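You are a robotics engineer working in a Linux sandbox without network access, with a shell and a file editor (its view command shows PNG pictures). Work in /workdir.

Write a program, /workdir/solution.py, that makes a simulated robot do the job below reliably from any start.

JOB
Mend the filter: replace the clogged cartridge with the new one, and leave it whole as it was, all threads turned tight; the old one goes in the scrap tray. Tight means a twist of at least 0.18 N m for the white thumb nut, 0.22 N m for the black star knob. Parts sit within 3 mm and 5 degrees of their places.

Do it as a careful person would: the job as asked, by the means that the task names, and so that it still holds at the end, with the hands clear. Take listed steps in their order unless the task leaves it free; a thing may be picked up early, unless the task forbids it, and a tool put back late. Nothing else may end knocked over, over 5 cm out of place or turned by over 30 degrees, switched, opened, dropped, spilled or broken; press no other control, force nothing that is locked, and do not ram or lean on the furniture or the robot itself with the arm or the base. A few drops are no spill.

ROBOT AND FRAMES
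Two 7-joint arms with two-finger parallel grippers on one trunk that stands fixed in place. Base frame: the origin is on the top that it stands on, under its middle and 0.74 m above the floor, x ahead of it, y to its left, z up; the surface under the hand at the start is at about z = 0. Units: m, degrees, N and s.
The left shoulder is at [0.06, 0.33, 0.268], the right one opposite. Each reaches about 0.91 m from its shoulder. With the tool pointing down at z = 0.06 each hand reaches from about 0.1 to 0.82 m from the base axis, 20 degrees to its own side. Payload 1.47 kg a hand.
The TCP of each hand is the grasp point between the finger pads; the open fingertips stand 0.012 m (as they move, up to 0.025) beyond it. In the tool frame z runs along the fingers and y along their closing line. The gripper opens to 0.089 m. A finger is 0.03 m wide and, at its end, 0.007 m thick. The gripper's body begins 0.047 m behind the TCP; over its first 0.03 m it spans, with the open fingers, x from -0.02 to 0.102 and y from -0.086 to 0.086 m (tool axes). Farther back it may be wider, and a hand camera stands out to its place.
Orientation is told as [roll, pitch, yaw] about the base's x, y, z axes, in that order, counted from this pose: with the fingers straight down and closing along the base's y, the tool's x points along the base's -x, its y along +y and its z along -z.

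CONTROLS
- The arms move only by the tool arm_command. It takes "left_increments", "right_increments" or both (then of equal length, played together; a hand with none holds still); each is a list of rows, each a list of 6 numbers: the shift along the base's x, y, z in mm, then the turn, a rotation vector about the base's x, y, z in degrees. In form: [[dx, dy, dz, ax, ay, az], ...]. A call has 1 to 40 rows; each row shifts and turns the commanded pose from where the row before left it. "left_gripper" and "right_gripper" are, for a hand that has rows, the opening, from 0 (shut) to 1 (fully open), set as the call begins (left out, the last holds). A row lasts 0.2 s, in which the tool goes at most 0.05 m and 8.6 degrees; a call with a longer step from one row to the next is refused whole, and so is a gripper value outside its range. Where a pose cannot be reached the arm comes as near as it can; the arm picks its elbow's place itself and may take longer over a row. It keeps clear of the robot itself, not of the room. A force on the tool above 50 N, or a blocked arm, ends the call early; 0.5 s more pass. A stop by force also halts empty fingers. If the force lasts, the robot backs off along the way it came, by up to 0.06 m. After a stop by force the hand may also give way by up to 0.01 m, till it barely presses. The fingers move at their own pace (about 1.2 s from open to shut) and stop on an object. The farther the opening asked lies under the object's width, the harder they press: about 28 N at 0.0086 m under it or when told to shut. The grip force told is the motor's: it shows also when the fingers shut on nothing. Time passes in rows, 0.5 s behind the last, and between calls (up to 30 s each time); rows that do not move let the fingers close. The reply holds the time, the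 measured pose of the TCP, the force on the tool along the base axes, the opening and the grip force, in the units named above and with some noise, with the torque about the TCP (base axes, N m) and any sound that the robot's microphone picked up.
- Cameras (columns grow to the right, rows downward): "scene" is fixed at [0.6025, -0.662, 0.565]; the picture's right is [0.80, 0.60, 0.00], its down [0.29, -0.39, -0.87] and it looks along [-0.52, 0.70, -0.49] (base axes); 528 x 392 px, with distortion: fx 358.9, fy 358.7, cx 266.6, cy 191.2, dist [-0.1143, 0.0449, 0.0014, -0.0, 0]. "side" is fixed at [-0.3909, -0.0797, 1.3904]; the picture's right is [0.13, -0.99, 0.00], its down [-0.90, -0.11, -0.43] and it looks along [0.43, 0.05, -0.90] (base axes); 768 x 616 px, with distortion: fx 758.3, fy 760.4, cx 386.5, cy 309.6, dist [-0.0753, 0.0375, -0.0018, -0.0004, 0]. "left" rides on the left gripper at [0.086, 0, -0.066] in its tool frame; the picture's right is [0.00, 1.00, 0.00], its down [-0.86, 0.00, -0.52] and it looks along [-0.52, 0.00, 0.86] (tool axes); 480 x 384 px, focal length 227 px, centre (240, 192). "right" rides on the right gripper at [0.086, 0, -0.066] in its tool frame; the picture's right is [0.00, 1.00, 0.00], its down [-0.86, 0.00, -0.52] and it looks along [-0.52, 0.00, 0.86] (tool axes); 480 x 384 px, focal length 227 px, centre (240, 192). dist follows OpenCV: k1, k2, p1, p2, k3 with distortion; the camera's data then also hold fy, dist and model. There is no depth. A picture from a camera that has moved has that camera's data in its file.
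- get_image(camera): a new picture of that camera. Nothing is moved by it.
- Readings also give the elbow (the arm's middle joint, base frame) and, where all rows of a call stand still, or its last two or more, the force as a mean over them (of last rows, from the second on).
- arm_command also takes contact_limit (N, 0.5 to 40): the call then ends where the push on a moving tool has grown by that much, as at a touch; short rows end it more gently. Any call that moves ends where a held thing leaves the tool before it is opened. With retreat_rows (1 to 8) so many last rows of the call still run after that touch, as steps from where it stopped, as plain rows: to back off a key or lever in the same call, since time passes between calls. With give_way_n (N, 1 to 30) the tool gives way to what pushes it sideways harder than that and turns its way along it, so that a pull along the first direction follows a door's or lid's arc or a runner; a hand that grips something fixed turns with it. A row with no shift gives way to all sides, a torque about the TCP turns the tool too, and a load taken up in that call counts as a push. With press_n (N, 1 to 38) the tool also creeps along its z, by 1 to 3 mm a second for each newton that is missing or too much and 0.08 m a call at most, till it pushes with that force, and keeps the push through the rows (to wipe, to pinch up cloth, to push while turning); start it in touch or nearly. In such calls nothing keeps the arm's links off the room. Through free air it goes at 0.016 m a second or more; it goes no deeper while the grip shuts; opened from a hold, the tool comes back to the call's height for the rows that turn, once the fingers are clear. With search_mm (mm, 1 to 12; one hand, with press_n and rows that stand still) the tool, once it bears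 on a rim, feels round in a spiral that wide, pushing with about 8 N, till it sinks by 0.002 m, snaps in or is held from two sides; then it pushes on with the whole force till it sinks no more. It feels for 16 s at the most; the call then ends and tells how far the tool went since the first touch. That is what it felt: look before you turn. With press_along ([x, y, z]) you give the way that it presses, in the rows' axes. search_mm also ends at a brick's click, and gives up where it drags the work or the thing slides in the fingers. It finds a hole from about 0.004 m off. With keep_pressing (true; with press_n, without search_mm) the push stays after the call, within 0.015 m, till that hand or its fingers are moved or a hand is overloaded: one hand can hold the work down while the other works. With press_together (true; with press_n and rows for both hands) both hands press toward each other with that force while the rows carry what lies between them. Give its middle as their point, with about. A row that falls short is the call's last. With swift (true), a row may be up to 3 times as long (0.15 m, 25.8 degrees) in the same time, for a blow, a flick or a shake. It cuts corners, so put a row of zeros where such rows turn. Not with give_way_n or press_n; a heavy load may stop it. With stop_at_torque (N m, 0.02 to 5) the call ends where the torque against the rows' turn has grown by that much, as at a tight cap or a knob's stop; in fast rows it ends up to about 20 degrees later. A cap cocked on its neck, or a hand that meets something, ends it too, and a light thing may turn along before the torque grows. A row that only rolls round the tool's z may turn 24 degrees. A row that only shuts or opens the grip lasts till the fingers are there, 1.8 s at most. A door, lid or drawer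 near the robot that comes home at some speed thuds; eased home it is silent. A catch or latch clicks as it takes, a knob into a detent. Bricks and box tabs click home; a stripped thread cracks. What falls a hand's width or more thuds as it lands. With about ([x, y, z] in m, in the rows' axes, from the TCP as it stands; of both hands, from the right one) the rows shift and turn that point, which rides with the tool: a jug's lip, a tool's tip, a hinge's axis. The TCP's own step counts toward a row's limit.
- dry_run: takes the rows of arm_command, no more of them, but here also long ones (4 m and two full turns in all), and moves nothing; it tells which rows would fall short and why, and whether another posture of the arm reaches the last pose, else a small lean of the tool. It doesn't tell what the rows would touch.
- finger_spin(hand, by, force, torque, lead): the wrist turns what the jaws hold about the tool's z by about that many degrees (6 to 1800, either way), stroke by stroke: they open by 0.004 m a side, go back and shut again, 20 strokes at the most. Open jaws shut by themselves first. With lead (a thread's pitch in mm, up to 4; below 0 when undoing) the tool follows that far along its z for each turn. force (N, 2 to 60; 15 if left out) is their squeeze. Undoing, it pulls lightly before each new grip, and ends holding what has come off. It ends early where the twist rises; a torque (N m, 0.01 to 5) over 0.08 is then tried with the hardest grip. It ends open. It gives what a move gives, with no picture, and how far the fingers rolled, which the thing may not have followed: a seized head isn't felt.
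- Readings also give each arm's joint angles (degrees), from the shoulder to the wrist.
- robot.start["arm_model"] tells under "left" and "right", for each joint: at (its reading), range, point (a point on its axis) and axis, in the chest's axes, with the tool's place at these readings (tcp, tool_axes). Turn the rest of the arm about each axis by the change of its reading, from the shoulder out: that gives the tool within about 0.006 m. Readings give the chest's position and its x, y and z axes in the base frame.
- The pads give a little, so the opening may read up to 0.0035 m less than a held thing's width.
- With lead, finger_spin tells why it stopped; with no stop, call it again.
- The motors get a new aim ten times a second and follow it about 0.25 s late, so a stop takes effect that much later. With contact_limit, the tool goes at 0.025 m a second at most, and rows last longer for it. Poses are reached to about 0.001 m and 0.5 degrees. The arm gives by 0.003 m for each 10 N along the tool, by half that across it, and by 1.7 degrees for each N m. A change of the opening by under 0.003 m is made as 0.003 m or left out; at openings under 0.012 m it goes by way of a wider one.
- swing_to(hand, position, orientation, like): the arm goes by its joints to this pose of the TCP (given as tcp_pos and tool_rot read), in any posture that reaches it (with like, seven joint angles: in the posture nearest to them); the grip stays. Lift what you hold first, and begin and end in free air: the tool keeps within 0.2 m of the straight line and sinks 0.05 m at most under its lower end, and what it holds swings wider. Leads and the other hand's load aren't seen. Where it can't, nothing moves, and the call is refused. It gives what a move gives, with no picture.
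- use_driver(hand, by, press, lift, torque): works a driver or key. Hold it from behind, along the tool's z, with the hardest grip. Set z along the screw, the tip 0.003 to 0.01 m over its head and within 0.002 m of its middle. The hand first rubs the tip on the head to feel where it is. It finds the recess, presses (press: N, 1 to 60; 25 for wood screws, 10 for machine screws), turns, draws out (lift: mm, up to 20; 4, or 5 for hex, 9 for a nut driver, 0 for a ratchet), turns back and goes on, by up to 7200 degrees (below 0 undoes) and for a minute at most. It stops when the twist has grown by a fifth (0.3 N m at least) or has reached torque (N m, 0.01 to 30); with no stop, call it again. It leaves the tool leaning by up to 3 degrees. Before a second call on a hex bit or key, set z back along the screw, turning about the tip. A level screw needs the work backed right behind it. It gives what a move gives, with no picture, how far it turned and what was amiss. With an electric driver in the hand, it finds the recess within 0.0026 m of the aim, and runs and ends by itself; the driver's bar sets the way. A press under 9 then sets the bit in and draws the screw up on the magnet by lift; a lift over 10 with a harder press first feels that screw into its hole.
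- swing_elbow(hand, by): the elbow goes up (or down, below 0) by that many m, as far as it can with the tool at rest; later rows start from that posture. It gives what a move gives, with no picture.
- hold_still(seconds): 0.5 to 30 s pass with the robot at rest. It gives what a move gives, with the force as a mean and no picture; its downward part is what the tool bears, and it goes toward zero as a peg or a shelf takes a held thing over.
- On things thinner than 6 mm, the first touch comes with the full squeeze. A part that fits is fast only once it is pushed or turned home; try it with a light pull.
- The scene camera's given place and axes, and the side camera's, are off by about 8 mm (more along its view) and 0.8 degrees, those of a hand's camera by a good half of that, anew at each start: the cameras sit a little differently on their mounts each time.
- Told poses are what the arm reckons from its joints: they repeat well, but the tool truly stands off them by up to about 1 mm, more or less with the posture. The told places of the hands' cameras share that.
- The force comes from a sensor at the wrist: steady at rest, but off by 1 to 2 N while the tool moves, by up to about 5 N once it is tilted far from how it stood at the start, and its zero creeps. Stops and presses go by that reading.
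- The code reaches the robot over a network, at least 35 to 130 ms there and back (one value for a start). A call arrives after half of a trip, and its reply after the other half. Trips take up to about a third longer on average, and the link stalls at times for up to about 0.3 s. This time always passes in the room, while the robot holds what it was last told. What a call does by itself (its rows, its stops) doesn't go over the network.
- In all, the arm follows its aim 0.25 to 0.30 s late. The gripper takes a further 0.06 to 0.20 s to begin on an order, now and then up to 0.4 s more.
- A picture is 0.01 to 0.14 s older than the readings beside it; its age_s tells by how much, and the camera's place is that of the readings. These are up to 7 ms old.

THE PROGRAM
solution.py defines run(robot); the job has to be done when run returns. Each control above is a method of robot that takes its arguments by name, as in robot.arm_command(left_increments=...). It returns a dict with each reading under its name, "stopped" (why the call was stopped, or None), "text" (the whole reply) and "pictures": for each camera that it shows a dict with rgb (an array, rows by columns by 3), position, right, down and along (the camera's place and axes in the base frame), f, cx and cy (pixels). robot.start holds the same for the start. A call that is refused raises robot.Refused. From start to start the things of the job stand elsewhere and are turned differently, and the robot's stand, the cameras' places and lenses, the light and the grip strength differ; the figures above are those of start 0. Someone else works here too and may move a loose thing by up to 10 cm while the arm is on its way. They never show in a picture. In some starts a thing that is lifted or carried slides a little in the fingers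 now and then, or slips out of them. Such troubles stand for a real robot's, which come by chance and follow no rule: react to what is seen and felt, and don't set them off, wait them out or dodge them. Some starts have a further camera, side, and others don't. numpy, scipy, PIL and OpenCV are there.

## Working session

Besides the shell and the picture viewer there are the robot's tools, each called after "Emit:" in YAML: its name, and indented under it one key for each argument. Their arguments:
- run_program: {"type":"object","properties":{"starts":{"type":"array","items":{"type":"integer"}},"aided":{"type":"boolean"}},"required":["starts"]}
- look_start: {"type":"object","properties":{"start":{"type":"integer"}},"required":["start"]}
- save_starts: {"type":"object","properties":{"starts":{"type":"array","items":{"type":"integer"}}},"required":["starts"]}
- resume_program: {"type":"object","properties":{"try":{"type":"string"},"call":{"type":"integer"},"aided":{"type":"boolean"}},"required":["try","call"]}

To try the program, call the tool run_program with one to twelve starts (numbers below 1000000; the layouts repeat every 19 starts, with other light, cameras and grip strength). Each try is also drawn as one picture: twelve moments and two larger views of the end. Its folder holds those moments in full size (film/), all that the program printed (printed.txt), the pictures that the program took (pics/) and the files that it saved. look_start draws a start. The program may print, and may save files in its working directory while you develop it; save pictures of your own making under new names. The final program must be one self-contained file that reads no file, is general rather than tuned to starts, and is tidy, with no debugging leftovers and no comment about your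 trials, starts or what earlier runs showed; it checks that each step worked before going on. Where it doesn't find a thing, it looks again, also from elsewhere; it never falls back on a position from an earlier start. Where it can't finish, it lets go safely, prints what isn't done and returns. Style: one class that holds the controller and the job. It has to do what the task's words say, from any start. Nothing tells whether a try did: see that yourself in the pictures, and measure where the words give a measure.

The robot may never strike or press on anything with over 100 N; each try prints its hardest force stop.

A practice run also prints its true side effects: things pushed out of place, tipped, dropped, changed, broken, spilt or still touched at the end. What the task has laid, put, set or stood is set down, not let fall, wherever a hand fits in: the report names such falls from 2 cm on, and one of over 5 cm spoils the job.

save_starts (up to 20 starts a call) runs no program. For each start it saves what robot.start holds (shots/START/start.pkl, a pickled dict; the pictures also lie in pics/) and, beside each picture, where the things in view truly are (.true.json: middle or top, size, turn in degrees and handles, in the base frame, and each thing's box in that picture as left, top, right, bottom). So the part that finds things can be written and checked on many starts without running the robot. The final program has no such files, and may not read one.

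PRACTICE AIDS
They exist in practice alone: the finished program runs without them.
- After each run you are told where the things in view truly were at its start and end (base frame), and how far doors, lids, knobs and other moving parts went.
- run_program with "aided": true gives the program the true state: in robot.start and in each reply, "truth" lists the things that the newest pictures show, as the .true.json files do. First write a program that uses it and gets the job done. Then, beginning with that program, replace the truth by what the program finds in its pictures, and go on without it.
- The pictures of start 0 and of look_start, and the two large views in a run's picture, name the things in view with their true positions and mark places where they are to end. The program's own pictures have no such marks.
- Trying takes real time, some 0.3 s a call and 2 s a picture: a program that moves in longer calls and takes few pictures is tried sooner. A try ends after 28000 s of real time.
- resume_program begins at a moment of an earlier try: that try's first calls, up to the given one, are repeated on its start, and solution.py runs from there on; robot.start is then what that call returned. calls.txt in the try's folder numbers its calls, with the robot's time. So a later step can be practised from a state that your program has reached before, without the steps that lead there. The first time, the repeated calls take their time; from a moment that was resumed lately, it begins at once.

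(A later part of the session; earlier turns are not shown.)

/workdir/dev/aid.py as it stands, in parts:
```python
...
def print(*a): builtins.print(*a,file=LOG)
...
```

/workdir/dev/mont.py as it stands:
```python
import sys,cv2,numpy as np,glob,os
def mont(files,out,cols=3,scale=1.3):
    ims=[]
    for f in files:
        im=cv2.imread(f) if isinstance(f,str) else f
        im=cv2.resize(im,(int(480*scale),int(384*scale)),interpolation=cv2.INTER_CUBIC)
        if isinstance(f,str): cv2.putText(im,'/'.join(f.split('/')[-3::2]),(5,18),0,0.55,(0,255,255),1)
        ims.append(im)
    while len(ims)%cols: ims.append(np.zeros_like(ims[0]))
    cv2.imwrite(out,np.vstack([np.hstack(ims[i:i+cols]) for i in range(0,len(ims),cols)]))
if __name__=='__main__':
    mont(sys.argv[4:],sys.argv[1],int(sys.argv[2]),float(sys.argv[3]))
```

```bash
cd /workdir; python3 - <<'EOF'
import json
for s in (3,0):
    L=[json.loads(l) for l in open(f'runs/024_start{s}/log.jsonl')]
    for l in L[-9:]:
        n=l['now']; print(s,n['time'],l['cam'],n['left_tcp_pos'],n['left_opening'],n['left_grasp_force'],n['left_contact_force'],[(t['centre'],t['yaw'],t['tilt']) for t in l['truth'] if 'bell' in t['name']])
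EOF
grep -h "put on" runs/024_start*/notes.txt | cut -c1-90; python3 dev/mont.py v/a.png 3 1.3 $(ls runs/024_start0/pics/*.png | tail -6)
```

```text
3 271.1 left [0.2193, -0.0306, 0.2306] 0.0576 0.0 [-0.3, 0.0, 0.5] [([0.22, -0.03, 0.091], -90.0, 0)]
3 277.3 left [0.2207, -0.0293, 0.1543] 0.0576 0.0 [-0.4, 0.0, 0.0] [([0.22, -0.03, 0.091], -90.0, 0)]
3 278.8 left [0.2207, -0.0294, 0.1545] 0.0316 27.4 [-0.4, -0.4, 0.0] [([0.221, -0.03, 0.091], -90.0, 0)]
3 278.8 left [0.2207, -0.0294, 0.1545] 0.0316 27.4 [-0.4, -0.4, 0.0] [([0.221, -0.03, 0.091], -90.0, 0)]
3 281.4 left [0.2206, -0.0293, 0.2009] 0.0 16.0 [-0.6, 0.3, -0.1] [([0.219, -0.03, 0.091], -88.0, 0)]
3 283.1 left [0.2206, -0.0293, 0.2012] 0.0 21.6 [-0.1, -0.3, 0.2] [([0.219, -0.03, 0.091], -88.0, 0)]
3 283.1 scene [0.2206, -0.0293, 0.2012] 0.0 21.6 [-0.1, -0.3, 0.2] [([0.219, -0.03, 0.091], -88.0, 0)]
3 284.8 left [0.2206, -0.0293, 0.2012] 0.0 21.0 [-0.2, -0.2, 0.3] [([0.219, -0.03, 0.091], -88.0, 0)]
3 284.8 scene [0.2206, -0.0293, 0.2012] 0.0 21.0 [-0.2, -0.2, 0.3] [([0.219, -0.03, 0.091], -88.0, 0)]
0 269.7 left [0.2202, -0.03, 0.2296] 0.0577 0.1 [0.5, 0.0, 0.1] [([0.22, -0.03, 0.091], -90.0, 0)]
0 273.4 left [0.2203, -0.0298, 0.1539] 0.0577 0.1 [0.6, -0.1, 0.2] [([0.22, -0.03, 0.091], -90.0, 0)]
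0 274.8 left [0.2203, -0.0299, 0.1541] 0.0314 27.9 [0.5, -0.2, 0.8] [([0.22, -0.03, 0.091], -90.0, 0)]
0 274.8 left [0.2203, -0.0299, 0.1541] 0.0314 27.9 [0.5, -0.2, 0.8] [([0.22, -0.03, 0.091], -90.0, 0)]
0 281.7 left [0.2203, -0.0296, 0.308] 0.0314 28.1 [0.5, 0.2, -1.2] [([0.22, -0.03, 0.244], -90.0, 0)]
0 285.8 left [0.4207, 0.171, 0.2802] 0.0 22.8 [0.5, -0.1, 0.3] [([0.645, 0.473, 0.042], -37.0, 89)]
0 285.8 scene [0.4207, 0.171, 0.2802] 0.0 22.8 [0.5, -0.1, 0.3] [([0.645, 0.473, 0.042], -37.0, 89)]
0 287.5 left [0.4207, 0.171, 0.2802] 0.0 22.4 [0.6, -0.1, 0.4] [([0.645, 0.473, 0.042], -37.0, 89)]
0 287.5 scene [0.4207, 0.171, 0.2802] 0.0 22.4 [0.6, -0.1, 0.4] [([0.645, 0.473, 0.042], -37.0, 89)]
    582.6 put on new cartridge [ 0.0003 -0.0005  0.0003] [ 0.06 -0.05  0.65] stopped in ro
    612.4 put on nut [ 0.     -0.0004  0.0037] [-0.18  0.07 -0.08] stopped in row 4 (left 
    811.2 put on bell [-0.0001  0.0002  0.0012] [0.18 0.07 0.32] stopped in row 7 (left ha
    840.7 put on knob [ 0.0002 -0.0005 -0.0006] [ 0.05 -0.28  0.32] stopped in row 1 (left
    599.9 put on new cartridge [ 0.0004 -0.0005 -0.    ] [-0.26  0.    1.  ] stopped in ro
    632.3 put on nut [-0.0006  0.0006 -0.0011] [0.28 0.25 0.27] stopped in row 4 (left han
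    829.8 put on bell [ 0.0002 -0.0005  0.0005] [-0.3   0.17  1.28] stopped in row 7 (left
    857.2 put on knob [-0.     -0.0007  0.    ] [ 0.02 -0.34  0.36] stopped in row 1 (left
    592.2 put on new cartridge [-0.     -0.0007  0.0014] [ 0.14 -0.1   0.51] stopped in ro
    573.2 put on new cartridge [ 0.0002 -0.0004 -0.0006] [-0.46  0.02  1.22] stopped in ro
    603.6 put on nut [-0.0007 -0.     -0.0009] [-2.09  0.65  1.3 ] stopped in row 4 (left 
    798.5 put on bell [ 0.0002 -0.0002 -0.0006] [-0.03  0.24  1.32] stopped in row 7 (left
    823.5 put on knob [-0.      0.0006  0.0004] [ 0.11 -0.18  0.63] stopped in row 1 (left
    603.2 put on new cartridge [-0.0001 -0.0001  0.0001] [-0.24 -0.11  0.85] stopped in ro
    634.3 put on nut [-0.      0.0001  0.0027] [ 0.09 -0.17 -0.43] stopped in row 4 (left 
    837.0 put on bell [-0.     -0.      0.0001] [-0.06  0.37  1.45] stopped in row 7 (left
    865.3 put on knob [-0.0004  0.0008  0.0001] [ 0.09 -0.27  0.73] stopped in row 1 (left
    597.6 put on new cartridge [ 0.0001  0.0001 -0.0001] [0.2  0.33 0.7 ] stopped in row 7
    627.2 put on nut [-0.0002  0.0003  0.003 ] [-0.14  1.46  0.85] stopped in row 4 (left 
    824.2 put on bell [-0.0006  0.0002  0.0317] [-0.54 -0.06  0.07] stopped in row 6 (left
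    853.2 put on knob [-0.0004  0.0006  0.0003] [-0.02 -0.06  0.79] stopped in row 1 (left
```

View /workdir/v/a.png

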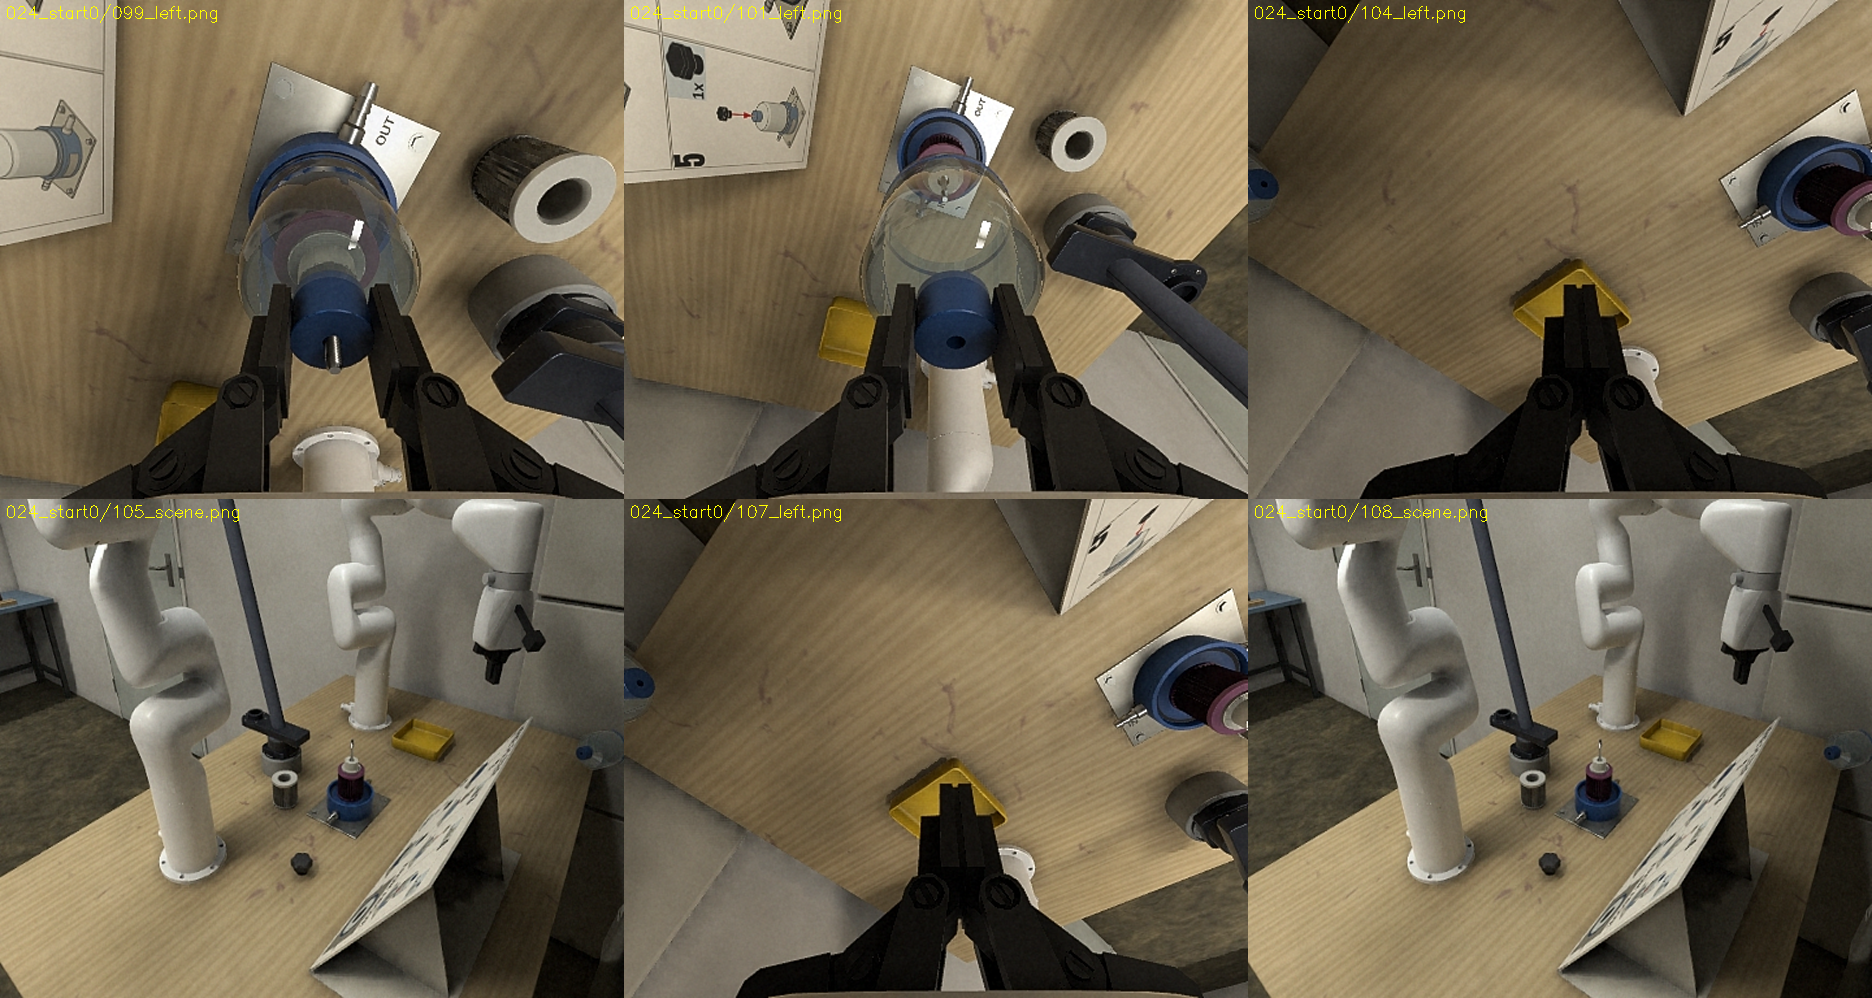

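```bash
cd /workdir && ls && ls dev runs shots | head -100 && cat dev/core.py
```

```text
dev
pics
runs
shots
solution.py
start0
v
dev:
aid.py
b2.py
base.py
core.py
e1.py
e2.py
kin.py
mont.py
plan_test.py
t1.py
t2.py
t3.py

runs:
002_start2
003_start2
004_start2
005_start2
006_start2
007_start2
008_start2
009_start2
010_start2
011_start2
012_start2
013_start2
014_start2
015_start2
016_start2
017_start2
018_start2
019_start2
020_start2
021_start2
022_start2
023_start0
023_start1
023_start4
023_start9
024_start0
024_start1
024_start10
024_start11
024_start12
024_start13
024_start3
024_start5
024_start6
024_start7
024_start8
024_start9

shots:
0
1
10
11
12
13
14
15
16
17
18
2
3
4
5
6
7
8
9
"""Mend the wine filter: knob, bell and nut off, swap the cartridge, everything back on, tight."""
from collections import namedtuple

import cv2
import numpy as np
from scipy.spatial import ConvexHull
from scipy.spatial.transform import Rotation

HANDS = ("left", "right")
DOWN = np.diag([-1.0, 1.0, -1.0])  # the tool's axes at roll = pitch = yaw = 0
UP = np.array([0.0, 0.0, 1.0])
STILL = [0.0] * 6
FULL_OPENING = 0.0888
PLAY = 0.026  # how much wider than a part the fingers open
ROD_TIP = 0.160
TRAY_FLOOR = 0.004
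LEAFLET = (0.42, 0.193, 0.265)  # width, depth and height of the easel

# seat: height of the foot on the filter; grip: height of the grasp over the foot; lean: of the
# tool, so that the palm clears the rod; catch: how far over its seat a part meets its thread.
Part = namedtuple("Part", "radius height seat grip width lean catch torque")
PARTS = {
    "knob": Part(0.019, 0.028, 0.147, 0.0330, 0.037, 0, 0.006, 0.40),
    "bell": Part(0.043, 0.113, 0.034, 0.1200, 0.032, 0, 0.0, 0.0),
    "nut": Part(0.020, 0.020, 0.094, 0.0325, 0.027, 0, 0.006, 0.32),
    "old cartridge": Part(0.028, 0.060, 0.034, 0.0440, 0.055, 33, 0.0, 0.0),
    "new cartridge": Part(0.028, 0.060, 0.034, 0.0440, 0.055, 33, 0.0, 0.0),
}

# Balls (x, y, z, radius) that fill the hand behind its fingers, in the tool frame.
HAND_BALLS = [(0, 0, -0.075, 0.03), (0, 0.025, -0.1, 0.035), (0, -0.025, -0.1, 0.035),
              (0.084, 0, -0.068, 0.024), (0.06, 0, -0.11, 0.022), (0, 0, -0.14, 0.048),
              (0, 0, -0.18, 0.05), (0, 0, -0.225, 0.055), (0, 0, -0.27, 0.055)]
# Capsules (end, end, radius) of the robot's stand.
STAND = [((0, 0, 0), (0, 0, 0.02), 0.055), ((-0.09, 0, 0.072), (0.05, 0, 0.072), 0.032),
         ((-0.01, 0, 0.09), (-0.07, 0, 0.33), 0.03), ((-0.07, 0, 0.33), (-0.15, 0, 0.78), 0.08),
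         ((0.06, 0.33, 0), (0.06, 0.33, 0.25), 0.055), ((0.06, -0.33, 0), (0.06, -0.33, 0.25), 0.055)]


class FilterMender:
    def __init__(self, robot):
        self.robot = robot
        self.now = dict(robot.start)
        self.hand = "right"
        self.places = {}  # foot of each thing that stands somewhere
        self.leaflet = None  # x, y, yaw
        self.held = None
        self.offset = None  # foot of the held part in the tool frame
        self.home = [self.tcp(h)[:2] for h in HANDS] + [np.array([0.06, y]) for y in (0.33, -0.33)]

    # ---------------------------------------------------------------- readings and plain moves

    def call(self, control, **arguments):
        reply = getattr(self.robot, control)(**arguments)
        self.now.update(reply)
        return reply

    def read(self, what, hand=None):
        return np.array(self.now[f"{hand or self.hand}_{what}"], float)

    def tcp(self, hand=None):
        return self.read("tcp_pos", hand)

    def axes(self, hand=None):
        return Rotation.from_euler("xyz", self.read("tool_rot", hand), degrees=True).as_matrix() @ DOWN

    @staticmethod
    def facing(yaw, lean=0):
        """Tool axes for a yaw (or many), with the camera's side lowered by lean."""
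        angles = np.stack(np.broadcast_arrays(0.0, -lean, yaw), -1)
        return Rotation.from_euler("xyz", angles, degrees=True).as_matrix() @ DOWN

    def rows(self, rows, **options):
        return self.call("arm_command", **{f"{self.hand}_increments": rows}, **options)

    def move(self, position, axes=None, **options):
        """Go in a straight line; tells why the move was stopped, if it was."""
        shift = (np.asarray(position) - self.tcp()) * 1000
        turn = np.zeros(3)
        if axes is not None:
            turn = Rotation.from_matrix(axes @ self.axes().T).as_rotvec(degrees=True)
        count = int(max(np.linalg.norm(shift) / 20, np.linalg.norm(turn) / 6)) + 1
        return self.rows([(np.r_[shift, turn] / count).tolist()] * count, **options)["stopped"]

    def settle(self, position, axes):
        for _ in range(3):
            if np.linalg.norm(self.tcp() - position) > 0.0004:
                self.move(position, axes)

    def set_opening(self, opening):
        self.rows([STILL], **{f"{self.hand}_gripper": float(min(1.0, opening / FULL_OPENING))})

    def force(self):
        return self.read("mean force") if self.call("hold_still", seconds=0.6) else None

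    # ---------------------------------------------------------------- kinematics and clearance

    def forward(self, hand, joints):
        """TCP, tool axes, joint points and joint axes for each row of joint angles."""
        model, chest = self.robot.start["arm_model"][hand], np.array(self.robot.start["chest position"])
        joints = np.atleast_2d(joints)
        turn, shift = np.tile(np.eye(3), (len(joints), 1, 1)), np.zeros((len(joints), 3))
        points, axes = [], []
        for i in range(7):
            point, axis = np.array(model["point"][i]) + chest, np.array(model["axis"][i])
            points.append(turn @ point + shift)
            axes.append(turn @ axis)
            step = Rotation.from_rotvec(np.outer(joints[:, i] - model["at"][i], axis), degrees=True).as_matrix()
            shift = shift + np.einsum("nij,nj->ni", turn, point - step @ point)
            turn = turn @ step
        return (turn @ (model["tcp"] + chest) + shift, turn @ np.array(model["tool_axes"]).T,
                np.stack(points, 1), np.stack(axes, 1))

    def inverse(self, hand, positions, axes):
        """Elbow-up joint angles for tool poses, and the degrees left to the nearest joint limit."""
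        positions, axes = np.atleast_2d(positions), np.reshape(axes, (-1, 3, 3))
        side = 1 if hand == "right" else -1
        wrist = positions - 0.25 * axes[:, :, 2] - [0.06, -0.33 * side, 0]
        bearing = np.degrees(np.arctan2(wrist[:, 1], wrist[:, 0]))
        yaw = np.degrees(np.arctan2(-axes[:, 0, 1], axes[:, 1, 1]))
        joints = np.tile([0.0, -10, 0, 120, 0, 70, 0], (len(wrist), 1))
        joints[:, 0], joints[:, 6] = side * bearing, side * (bearing - yaw) - 180
        for _ in range(25):
            tcp, reached, points, spins = self.forward(hand, joints)
            error = np.hstack([positions - tcp,
                               0.2 * Rotation.from_matrix(axes @ reached.transpose(0, 2, 1)).as_rotvec()])
            jacobian = np.concatenate([np.cross(spins, tcp[:, None] - points), 0.2 * spins], 2)
            jacobian[:, 2] = 0
            gram = jacobian.transpose(0, 2, 1) @ jacobian + 1e-5 * np.eye(6)
            step = (jacobian @ np.linalg.solve(gram, error[..., None]))[..., 0]
            joints += np.degrees(step) * np.minimum(1, 0.4 / (np.abs(step).max(1, keepdims=True) + 1e-9))
        joints[:, 6] = (joints[:, 6] + 180) % 360 - 180
        low, high = np.array([[-150, -70, -90, 10, -100, 12, -175], [150, 100, 90, 181, 100, 170, 175]])
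        room = np.minimum(joints - low, high - joints).min(1)
        return joints, np.where(np.linalg.norm(error, axis=1) < 3e-4, room, -90)

    @staticmethod
    def finger_balls(opening):
        return [(0, side * (opening / 2 + out), z, radius) for side in (-1, 1)
                for out, z, radius in ((0.002, 0.004, 0.014), (0.008, -0.026, 0.018), (0.018, -0.06, 0.024))]

    def balls(self, hand, joints, opening, load=()):
        """Centres and radii of balls that fill the fingers, the load, the hand and the arm."""
        tcp, axes, points, _ = self.forward(hand, joints)
        tool = np.array(self.finger_balls(opening) + list(load) + HAND_BALLS)
        shoulder, elbow, wrist = points[:, 1], points[:, 3], points[:, 5]
        arm = [wrist + (elbow - wrist) * t for t in (0, 0.25, 0.5, 0.75, 1)]
        arm += [shoulder + (elbow - shoulder) * t for t in (0.5, 0)]
        centres = np.concatenate([tcp[:, None] + tool[:, :3] @ axes.transpose(0, 2, 1), np.stack(arm, 1)], 1)
        return centres, np.r_[tool[:, 3], 0.08, 0.08, 0.08, 0.09, 0.10, 0.10, 0.10]

    def gap_to_things(self, points, skip=None):
        """Distance of points from the stand and from all that is on the table."""
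        gap = np.full(points.shape[:-1], 1.0)
        for a, b, radius in STAND:
            line = np.subtract(b, a)
            along = np.clip((points - a) @ line / (line @ line), 0, 1)
            gap = np.minimum(gap, np.linalg.norm(points - a - along[..., None] * line, axis=-1) - radius)
        shapes = {"filter": [(0.085, 0.008), (0.075, 0.028), (0.05, 0.042), (0.006, ROD_TIP)],
                  "tray": [(0.088, 0.03)]}
        for name, foot in self.places.items():
            if skip is None or np.linalg.norm(foot[:2] - skip[:2]) > 0.03:
                for radius, height in shapes.get(name) or [PARTS[name][:2]]:
                    out = np.linalg.norm(points[..., :2] - foot[:2], axis=-1) - radius
                    over = points[..., 2] - foot[2] - height
                    gap = np.minimum(gap, np.hypot(out.clip(0), over.clip(0)))
        if self.leaflet is not None:
            width, depth, height = LEAFLET
            turn = Rotation.from_euler("z", self.leaflet[2], degrees=True).as_matrix()
            x, y, z = np.moveaxis((points - [*self.leaflet[:2], 0]) @ turn, -1, 0)
            face = (z * depth - (y + depth / 2) * height) / np.hypot(depth, height)
            profile = np.max([face, z - height, np.abs(y) - depth / 2], 0)
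            gap = np.minimum(gap, np.hypot(profile.clip(0), (np.abs(x) - width / 2).clip(0)))
        return gap

    def clearance(self, hand, joints, opening, load=(), skip=None):
        """Least gap of the arm to anything known, and how far it leaves the known work area."""
        centres, radii = self.balls(hand, joints, opening, load)
        gap = (self.gap_to_things(centres[:, :-2], skip) - radii[:-2]).min(1)
        other = HANDS[1 - HANDS.index(hand)]
        others, other_radii = self.balls(other, self.read("joint angles", other), FULL_OPENING)
        apart = np.linalg.norm(centres[:, :, None] - others[0], axis=-1) - radii[:, None] - other_radii
        own = np.linalg.norm(centres[:, :-7, None] - centres[:, None, -2:], axis=-1) - radii[:-7, None] - radii[-2:]
        sides = ConvexHull(self.home + [foot[:2] for foot in self.places.values()]).equations
        outside = ((centres[..., :2] @ sides[:, :2].T + sides[:, 2]).max(2) + radii).max(1)
        return np.min([gap, apart.min((1, 2)), own.min((1, 2))], 0), outside

    def load(self):
        if not self.held:
            return []
        part, up = PARTS[self.held], self.axes()[2]
        return [(*(self.offset + up * part.height * share), part.radius * 1.15) for share in (0.2, 0.6)]

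    # ---------------------------------------------------------------- planning

    def rate(self, hand, positions, axes, opening, skip=None):
        """Cost of tool poses (infinite where out of reach or blocked), and their joint angles."""
        joints, room = self.inverse(hand, positions, axes)
        gap, outside = self.clearance(hand, joints, opening, skip=skip)
        cost = (0.05 - gap).clip(0) / 0.01 + (20 - room).clip(0) / 8 + (outside - 0.16).clip(0) / 0.025
        return np.where((room > 2) & (gap > 0.003), cost, np.inf), joints

    @staticmethod
    def grasp_offset(part):
        lean = np.radians(part.lean)
        return np.array([part.grip * np.sin(lean), 0, part.grip * np.cos(lean) + 0.008 * (part.lean > 0)])

    def best_grasp(self, hand, name, foot, rise=0.08):
        """Cost and tool axes of the best way to hold a part that stands at foot and to lift it by rise."""
        part = PARTS[name]
        axes = self.facing(np.arange(-180.0, 180, 10), part.lean)
        lifts = np.linspace(0, rise, 3)
        positions = foot - axes @ self.grasp_offset(part) + lifts[:, None, None] * UP
        cost, joints = self.rate(hand, positions.reshape(-1, 3), np.tile(axes, (3, 1, 1)),
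                                 part.width + PLAY, foot)
        cost = cost.reshape(3, -1).max(0) + (np.abs(joints[:len(axes), [4, 6]]) @ [1 / 100, 1 / 150])
        return cost.min(), axes[cost.argmin()]

    def plan(self, position, axes):
        """Joint postures that lead to a pose: directly, or over a height, or by way of the filter."""
        hand, begin = self.hand, self.read("joint angles")
        here, opening = self.tcp(), float(self.read("opening"))
        best, best_gap = None, 0.0
        for detour in (False, True):
            for height in (0.0, 0.16, 0.22, 0.28, 0.34, 0.42, 0.5):
                stops = [([*p[:2], height], a) for p, a in ((here, self.axes()), (position, axes)) if p[2] < height - 0.01]
                if detour:
                    stops.insert(int(here[2] < height - 0.01), ([0.3, 0.0, max(height, 0.3)], axes))
                if abs(begin[2]) > 15:
                    stops.insert(0, (here, self.axes()))
                stops.append((position, axes))
                joints, room = self.inverse(hand, [p for p, _ in stops], [a for _, a in stops])
                if room.min() < 0:
                    continue
                route = [begin]
                for goal in joints:
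                    hops = int(np.max(np.abs(goal - route[-1]) / [50, 40, 60, 50, 60, 60, 120])) + 1
                    route += list(np.linspace(route[-1], goal, hops + 1)[1:])
                path = np.concatenate([np.linspace(a, b, 14) for a, b in zip(route, route[1:])])
                gap, _ = self.clearance(hand, path, opening, self.load())
                lowest = self.forward(hand, path)[0][:, 2].min()
                if lowest < min(here[2], position[2]) - 0.015:
                    continue
                if gap.min() >= min(0.03, gap[0], gap[-1]) - 0.003:
                    return route[1:]
                if gap.min() > best_gap:
                    best, best_gap = route[1:], gap.min()
        if best is None:
            raise RuntimeError("there is no free way for the arm")
        return best

    def travel(self, position, axes):
        for joints in self.plan(np.asarray(position), axes):
            tcp, reached, _, _ = self.forward(self.hand, joints)
            goal = (tcp[0], reached[0])
            if np.linalg.norm(tcp[0] - position) < 0.001 and np.abs(reached[0] - axes).max() < 0.01:
                goal = (np.asarray(position), axes)
            angles = Rotation.from_matrix(goal[1] @ DOWN).as_euler("xyz", degrees=True)
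            stopped = self.call("swing_to", hand=self.hand, position=goal[0].tolist(),
                                orientation=angles.tolist(), like=joints.tolist())["stopped"]
            if stopped:
                raise RuntimeError(f"the arm was stopped on its way: {stopped}")

    def rest(self):
        """Stand the arm up in front of its shoulder, out of the other's way."""
        self.travel([0.29, 0.31 if self.hand == "left" else -0.31, 0.62], self.facing(90.0 if self.hand == "left" else -90.0))

    def use(self, hand):
        if hand != self.hand:
            self.rest()
            self.hand = hand

    def free_spot(self, name):
        """A clear place on the table, near the filter, where the hand can stand a part."""
        part, middle = PARTS[name], self.places["filter"]
        grid = np.mgrid[-0.3:0.301:0.025, -0.3:0.301:0.025, 0:1].reshape(3, -1).T + middle
        away = np.linalg.norm(grid - middle, axis=1)
        gap = np.min([self.gap_to_things(grid + z * UP) for z in (0.0, part.height)], 0) - part.radius
        cost = away / 0.04 + (0.09 - gap).clip(0) / 0.012
        for other in ("new cartridge", "tray"):
            if other in self.places:
                cost += (0.2 - np.linalg.norm(grid - self.places[other], axis=1)).clip(0) / 0.02
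        cost[(gap < 0.035) | (away > 0.3) | ~self.is_bare(grid, part.radius + 0.015)] = np.inf
        best = (np.inf, None, None)
        for i in np.argsort(cost)[:40]:
            if cost[i] < best[0]:
                effort, axes = self.best_grasp(self.hand, name, grid[i])
                best = min(best, (cost[i] + effort, grid[i], axes), key=lambda choice: choice[0])
        if best[1] is None:
            raise RuntimeError(f"there is no free place for the {name}")
        return best[1:]

#PERCEPTION

    # ---------------------------------------------------------------- handling

    def holds(self, name):
        return abs(self.read("opening") - PARTS[name].width) < 0.005

    def grip(self, name):
        self.set_opening(0)
        if not self.holds(name):
            raise RuntimeError(f"the {name} is not between the fingers")

    def on_rod(self, height):
        return self.places["filter"] + height * UP

    def over_rod(self, name):
        """Tool axes for work on the filter, and the lift that takes a part clear of the rod."""
        part = PARTS[name]
        rise = ROD_TIP + 0.028 - part.seat
        cost, axes = self.best_grasp(self.hand, name, self.on_rod(part.seat), rise)
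        if not np.isfinite(cost):
            raise RuntimeError(f"the {name} cannot be reached on the filter")
        return axes, rise

    def reach_down(self, position, axes):
        self.move(position, axes, contact_limit=6)
        if np.linalg.norm(self.tcp() - position) > 0.004:
            raise RuntimeError("something is in the way of the fingers")
        self.settle(position, axes)

    def feel_rod(self, axes):
        """Grip the fixed knob from two sides; where the arm feels no side force is the rod's axis."""
        for turn in (90, 0):
            turned = Rotation.from_euler("z", turn, degrees=True).as_matrix() @ axes
            position = self.on_rod(PARTS["knob"].seat + PARTS["knob"].grip)
            self.travel(position + 0.05 * UP, turned)
            self.reach_down(position, turned)
            self.grip("knob")
            self.look()
            across = turned[:, 1] * [1, 1, 0]
            self.places["filter"] = self.places["filter"] + across * ((self.tcp() - position) @ across)
            self.set_opening(0.075)
            self.move(self.tcp() + 0.05 * UP)

    def take_off(self, name):
        part = PARTS[name]
        axes, rise = self.over_rod(name)
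        self.set_opening(part.width + PLAY)
        if name == "knob":
            self.feel_rod(axes)
        self.offset = self.grasp_offset(part)
        position = self.on_rod(part.seat) - axes @ self.offset
        self.travel([*position[:2], 0.23], axes)
        self.look()
        self.reach_down(position, axes)
        self.look()
        self.grip(name)
        self.look()
        if part.catch:
            for _ in range(6):
                stopped = self.call("finger_spin", hand=self.hand, by=-1800, lead=-1.0, force=25)["stopped"]
                if stopped and "come off" in stopped:
                    break
            else:
                raise RuntimeError(f"the {name} does not come off its thread")
            self.grip(name)
        self.held = name
        del self.places[name]
        self.look()
        stopped = self.move([*self.tcp()[:2], position[2] + rise], contact_limit=12)
        self.look()
        if stopped:
            raise RuntimeError(f"the {name} does not lift off: {stopped}")

    def pick_up(self, name):
        part = PARTS[name]
        self.offset = self.grasp_offset(part)
        self.set_opening(part.width + PLAY)
        for _ in range(4):
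            foot = self.places[name]
            cost, axes = self.best_grasp(self.hand, name, foot)
            if not np.isfinite(cost):
                raise RuntimeError(f"the {name} cannot be reached")
            self.travel(foot - axes @ self.offset + 0.08 * UP, axes)
            self.locate(name)
            if np.linalg.norm(self.places[name] - foot) < 0.01:
                foot = self.places[name]
                self.move(foot - axes @ self.offset + 0.035 * UP, axes, contact_limit=6)
                self.locate(name)
                if np.linalg.norm(self.places[name] - foot) < 0.01:
                    break
                self.move(self.tcp() + 0.05 * UP)
            self.note('MOVED', name, foot, self.places[name])
        self.reach_down(self.places[name] - axes @ self.offset, axes)
        self.look()
        self.grip(name)
        self.held = name
        del self.places[name]
        self.look()
        stopped = self.move(self.tcp() + 0.06 * UP)
        self.look()
        if stopped:
            raise RuntimeError(stopped)

    def release(self, rise):
        name, self.held = self.held, None
        self.set_opening(PARTS[name].width + PLAY)
        self.look()
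        self.move(self.tcp() + rise * UP)
        self.look()

    def set_down(self, foot, axes):
        name = self.held
        self.travel(foot - axes @ self.offset + 0.06 * UP, axes)
        self.look()
        self.offset = self.in_hand()
        position = foot - axes @ self.offset
        self.move(position - 0.004 * UP, axes, contact_limit=4)
        self.note('set down', self.tcp() - position)
        self.places[name] = foot
        self.release(0.08)

    def put_on(self):
        name = self.held
        part = PARTS[name]
        axes, rise = self.over_rod(name)
        self.travel(self.on_rod(part.seat + rise) - axes @ self.offset, axes)
        self.look()
        self.offset = self.in_hand()
        position = self.on_rod(part.seat + part.catch) - axes @ self.offset
        self.settle(self.on_rod(ROD_TIP + 0.006) - axes @ self.offset, axes)
        self.look()
        for _ in range(3):
            idle = self.force()
            stopped = self.move(position - 0.003 * UP, contact_limit=4)
            self.note('put on', name, self.tcp() - position, self.force() - idle, stopped)
            self.look()
            if self.tcp()[2] < position[2] + 0.0018:
                break
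            stopped = self.rows([STILL] * 3, press_n=8, search_mm=4)["stopped"]
            self.note('search', name, self.tcp() - position, stopped)
            position[:2] = self.tcp()[:2]
            if self.tcp()[2] < position[2] + 0.0018:
                break
        else:
            raise RuntimeError(f"the {name} does not go on")
        if part.catch:
            self.held = None
            for _ in range(5):
                reply = self.call("finger_spin", hand=self.hand, by=1800, lead=1.0, force=20, torque=part.torque)
                self.note('spin', reply['stopped'], reply['fingers rolled'], self.tcp())
                if reply["stopped"]:
                    break
            self.held = name
        self.places[name] = self.on_rod(part.seat)
        self.release(0.235 - self.tcp()[2])

    # ---------------------------------------------------------------- the job

    def better_hand(self, name, foot):
        part = PARTS[name]

        def cost(hand):
            return (self.best_grasp(hand, name, foot)[0] + (hand != self.hand) * 1.5
                    + self.best_grasp(hand, name, self.on_rod(part.seat), 0.15)[0])
        return min(HANDS, key=cost)

    def work(self):
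        self.survey()
        self.places.update({name: self.on_rod(part.seat) for name, part in PARTS.items() if name not in self.places})
        self.use(self.better_hand("old cartridge", self.places["tray"] + TRAY_FLOOR * UP))
        main = self.hand
        for name in ("knob", "bell", "nut"):
            self.take_off(name)
            self.set_down(*self.free_spot(name))
        self.take_off("old cartridge")
        self.locate("tray")
        foot = self.places["tray"] + TRAY_FLOOR * UP
        self.set_down(foot, self.best_grasp(self.hand, "old cartridge", foot)[1])
        self.rest()
        self.use(self.better_hand("new cartridge", self.places["new cartridge"]))
        self.pick_up("new cartridge")
        self.put_on()
        self.use(main)
        for name in ("nut", "bell", "knob"):
            self.pick_up(name)
            self.put_on()
        self.rest()
```

```bash
cd /workdir && cat dev/aid.py && cat dev/mont.py && cat dev/t3.py && cat dev/plan_test.py
```

```text
import json,traceback,builtins
LOG=open('notes.txt','w',buffering=1)
def print(*a): builtins.print(*a,file=LOG)
np.set_printoptions(precision=4,suppress=True,linewidth=200)
NAMES={'knob':'black star knob','bell':'clear filter bell','nut':'white thumb nut','old cartridge':'clogged cartridge','new cartridge':'cartridge','tray':'scrap tray','leaflet':'leaflet'}
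class Dev(FilterMender):
    truth={}
    def note(self,*a): print('   ',self.now['time'],*a)
    def call(self,control,**k):
        try: r=super().call(control,**k)
        except self.robot.Refused as e:
            print('REFUSED',control,k,e); raise
        if control=='get_image':
            for t in r.get('truth') or []:
                old=self.truth.get(t['name'])
                if old and 'centre' in t and t['name']!=NAMES.get(self.held) and np.linalg.norm(np.subtract(t['centre'],old['centre']))>0.012 and t['name']!=getattr(self,'last',None): self.note('TRUTH CHANGE',t['name'],old['centre'],t['centre'],t['tilt'])
                self.truth[t['name']]=t
            p=r['pictures'][k['camera']]
            with open('log.jsonl','a') as f: f.write(json.dumps(dict(cam=k['camera'],position=list(map(float,p['position'])),held=self.held,truth=r.get('truth'),now={a:b for a,b in self.now.items() if a.startswith(('left','right','time'))}))+'\n')
        else:
            if r['stopped'] and 'as much as' not in r['stopped']: self.note(control,'STOPPED',r['stopped'])
            ex=[(a,r[a]) for a in r if not a.startswith(('left','right','time','chest','text','stopped','pictures','truth','fingers','strokes'))]
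            if ex: self.note('EXTRA',ex)
            if control=='swing_to':
                d=np.abs(self.read('joint angles')-k['like']).max(); e=np.linalg.norm(self.tcp()-k['position'])
                if d>25 or e>0.002: self.note('swing off',np.array(k['like']).round(),self.read('joint angles'),e)
        if self.held: self.last=NAMES[self.held]
        return r
    def foot(self,name):
        if name=='tray': return np.array([*self.truth['filter scrap']['top'][:2],0])
        t=self.truth[NAMES[name]]; return np.array([*t['centre'][:2],t['foot_top_z'][0]])
    def look(self):
        self.call('get_image',camera=self.hand)
        if self.held and NAMES[self.held] in self.truth:
            t=self.truth[NAMES[self.held]]
            o=(np.array(t['centre'])-self.tcp())@self.axes()
            if getattr(self,'lo',(None,))[0]==(self.held,id(self.offset)) and (np.abs(o-self.lo[1]).max()>0.0018 or t['tilt']>2): self.note('SLIDE',self.held,self.lo[1],o,t['tilt'],self.tcp())
            self.lo=((self.held,id(self.offset)),o)
    def in_hand(self):
        t=self.truth[NAMES[self.held]]
        o=(np.array(t['centre'])-PARTS[self.held].height/2*UP-self.tcp())@self.axes()
        self.note('in hand',self.held,o-self.offset,t['tilt'])
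        return o if np.abs(o-self.offset).max()>0.0015 else self.offset
    def locate(self,name):
        self.look(); self.call('get_image',camera='scene'); self.places[name]=self.foot(name)*[1,1,0]
    def is_bare(self,grid,r): return np.ones(len(grid),bool)
    def survey(self):
        for c in self.robot.start['pictures']: self.call('get_image',camera=c)
        self.hand='left'; self.rest(); self.hand='right'
        for h,s in (('right',-1),('left',1)):
            self.use(h)
            for x,y,z,yaw in ((0.3,0.2,0.45,0),(0.2,0.08,0.45,0),(0.3,-0.05,0.42,90),(0.34,0.1,0.42,170)):
                self.travel([x,s*y,z],self.facing(float(s*yaw),-30)); self.look()
        self.rest()
        self.places={'filter':self.foot('knob')*[1,1,0]+[0.001,-0.001,0],'tray':self.foot('tray'),'new cartridge':self.foot('new cartridge')}
        t=self.truth.get('leaflet'); self.leaflet=t and (*t['centre'][:2],t['yaw'])
        self.note(self.places,self.leaflet)
for n in ('take_off','pick_up','set_down','put_on','use'):
    def wrap(n=n):
        def f(self,*a):
            print(self.now['time'],n,self.hand,self.held,a[:1]); return getattr(FilterMender,n)(self,*a)
        setattr(Dev,n,f)
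    wrap()
def run(robot):
    d=Dev(robot)
    try: d.work(); print('DONE'); builtins.print('DONE')
    except Exception:
        print('FAILED',traceback.format_exc()[-600:])
        for i in range(2):
            d.call('hold_still',seconds=1); d.look(); d.call('get_image',camera='scene')
        print([(t['name'],t.get('centre'),t.get('tilt')) for t in d.truth.values()])
import sys,cv2,numpy as np,glob,os
def mont(files,out,cols=3,scale=1.3):
    ims=[]
    for f in files:
        im=cv2.imread(f) if isinstance(f,str) else f
        im=cv2.resize(im,(int(480*scale),int(384*scale)),interpolation=cv2.INTER_CUBIC)
        if isinstance(f,str): cv2.putText(im,'/'.join(f.split('/')[-3::2]),(5,18),0,0.55,(0,255,255),1)
        ims.append(im)
    while len(ims)%cols: ims.append(np.zeros_like(ims[0]))
    cv2.imwrite(out,np.vstack([np.hstack(ims[i:i+cols]) for i in range(0,len(ims),cols)]))
if __name__=='__main__':
    mont(sys.argv[4:],sys.argv[1],int(sys.argv[2]),float(sys.argv[3]))
exec(open('dev/base.py').read()); exec(open('dev/kin.py').read())
import glob
def proj(pic,P):
    d=np.asarray(P,float)-pic['position']; z=d@pic['along']; x=d@pic['right']/z; y=d@pic['down']/z
    if 'dist' in pic:
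        k1,k2,p1,p2,k3=pic['dist']; r2=x*x+y*y; s=1+k1*r2+k2*r2*r2
        x,y=x*s+2*p1*x*y+p2*(r2+2*x*x),y*s+p1*(r2+2*y*y)+2*p2*x*y
    return np.stack([pic['f']*x+pic['cx'],pic.get('fy',pic['f'])*y+pic['cy']],-1),z
ims=[]
for s,c in [(4,'scene'),(1,'scene'),(9,'scene'),(0,'side'),(10,'scene'),(13,'scene')]:
    st=pickle.load(open(f'shots/{s}/start.pkl','rb')); pic=st['pictures'][c]
    k=1000/pic['rgb'].shape[1]
    im=cv2.resize(pic['rgb'][...,::-1],None,fx=k,fy=k,interpolation=cv2.INTER_CUBIC)
    for h in('left','right'):
        K=Kin(st['arm_model'][h],np.array(st['chest position'])); tp,R,P,A=[a[0] for a in K.fk(st[h+'_joint angles'])]
        w=0.0444
        S=[(0,s_*(w+a),z,r) for s_ in(-1,1) for a,z,r in((0.004,0.0,.015),(.01,-.028,.018),(.018,-.06,.024))]+[(0,0,-.075,.03),(0,.025,-.1,.035),(0,-.025,-.1,.035),(0,0,-.135,.045),(.08,0,-.07,.025),(.06,0,-.11,.025),(0,0,-.18,.045),(0,0,-.23,.048),(0,0,-.27,.048)]
        S=np.array(S); C=list(S[:,:3]@R.T+tp); r=list(S[:,3])
        for t in np.linspace(0,1,5): C.append(P[5]+(P[3]-P[5])*t); r.append(.065)
        for t in np.linspace(0,1,4): C.append(P[1]+(P[3]-P[1])*t); r.append(.075)
        uv,z=proj(pic,C)
        for p,zz,rr in zip(uv,z,r):
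            if zz>0.1: cv2.circle(im,tuple((p*k).astype(int)),int(rr*pic['f']/zz*k),(0,255,0),1)
    T={}
    for f in glob.glob(f'shots/{s}/pics/*.true.json'):
        for t in json.load(open(f))['things']: T[t['name']]=t
    if 'leaflet' in T:
        t=T['leaflet']; Rz=Rot.from_euler('z',t['yaw'],degrees=True).as_matrix()
        Q=np.array([[-.21,-.0965,0],[.21,-.0965,0],[.21,.0965,.265],[-.21,.0965,.265]])@Rz.T+[*t['centre'][:2],0]
        cv2.polylines(im,[(proj(pic,Q)[0]*k).astype(np.int32)],True,(0,0,255),1)
    ims.append(cv2.resize(im,(1000,760)))
cv2.imwrite('v/a.png',np.vstack([np.hstack(ims[i:i+2]) for i in (0,2,4)]))
for s in range(19):
    for f in glob.glob(f'shots/{s}/pics/*.true.json')[:]:
        for t in json.load(open(f))['things']:
            if t['name']=='leaflet': L=t['size']
    print(s,L,end='; ')
import pickle,glob,time,sys
exec(open('solution.py').read())
class Rb: pass
for s in range(19):
    rb=Rb(); rb.start=pickle.load(open(f'shots/{s}/start.pkl','rb'))
    d=Dev(rb); d.truth={}
    for f in glob.glob(f'shots/{s}/pics/*.true.json'):
        for t in json.load(open(f))['things']: d.truth[t['name']]=t
    tray=d.foot('tray') if 'scrap tray' in d.truth else np.array([0.025,0.173,0]) if s in(9,10,13,16) else np.array([.24,.305,0])
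    d.places={'filter':d.foot('knob')*[1,1,0],'tray':tray,'new cartridge':d.foot('new cartridge')}
    t=d.truth.get('leaflet'); d.leaflet=t and (*t['centre'][:2],t['yaw'])
    for h,sg in (('left',1),('right',-1)):
        q,room=d.inverse(h,[0.29,0.31*sg,0.62],d.facing(90.*sg)); d.now[h+'_joint angles']=q[0]
        if s==0: print(q,room)
    t0=time.time(); out=[]
    for h in HANDS:
        out.append(h)
        for name,foot,rise,skip in (('knob',d.on_rod(.147),.04,'filter'),('old cartridge',d.on_rod(.034),.154,'filter'),('old cartridge',tray+.004*UP,.08,'tray'),('new cartridge',d.places['new cartridge'],.08,'new cartridge')):
            c,a=d.best_grasp(h,name,foot,rise); out.append('%.1f/%d'%(c,np.degrees(np.arctan2(-a[0,1],a[1,1]))))
    d.hand=d.better_hand('old cartridge',tray+.004*UP); out.append(d.hand)
    for n in('knob','bell','nut'):
        f,a=d.free_spot(n); d.places[n]=f; out.append(str(f[:2]))
    print(s,' '.join(out),round(time.time()-t0,1))
```

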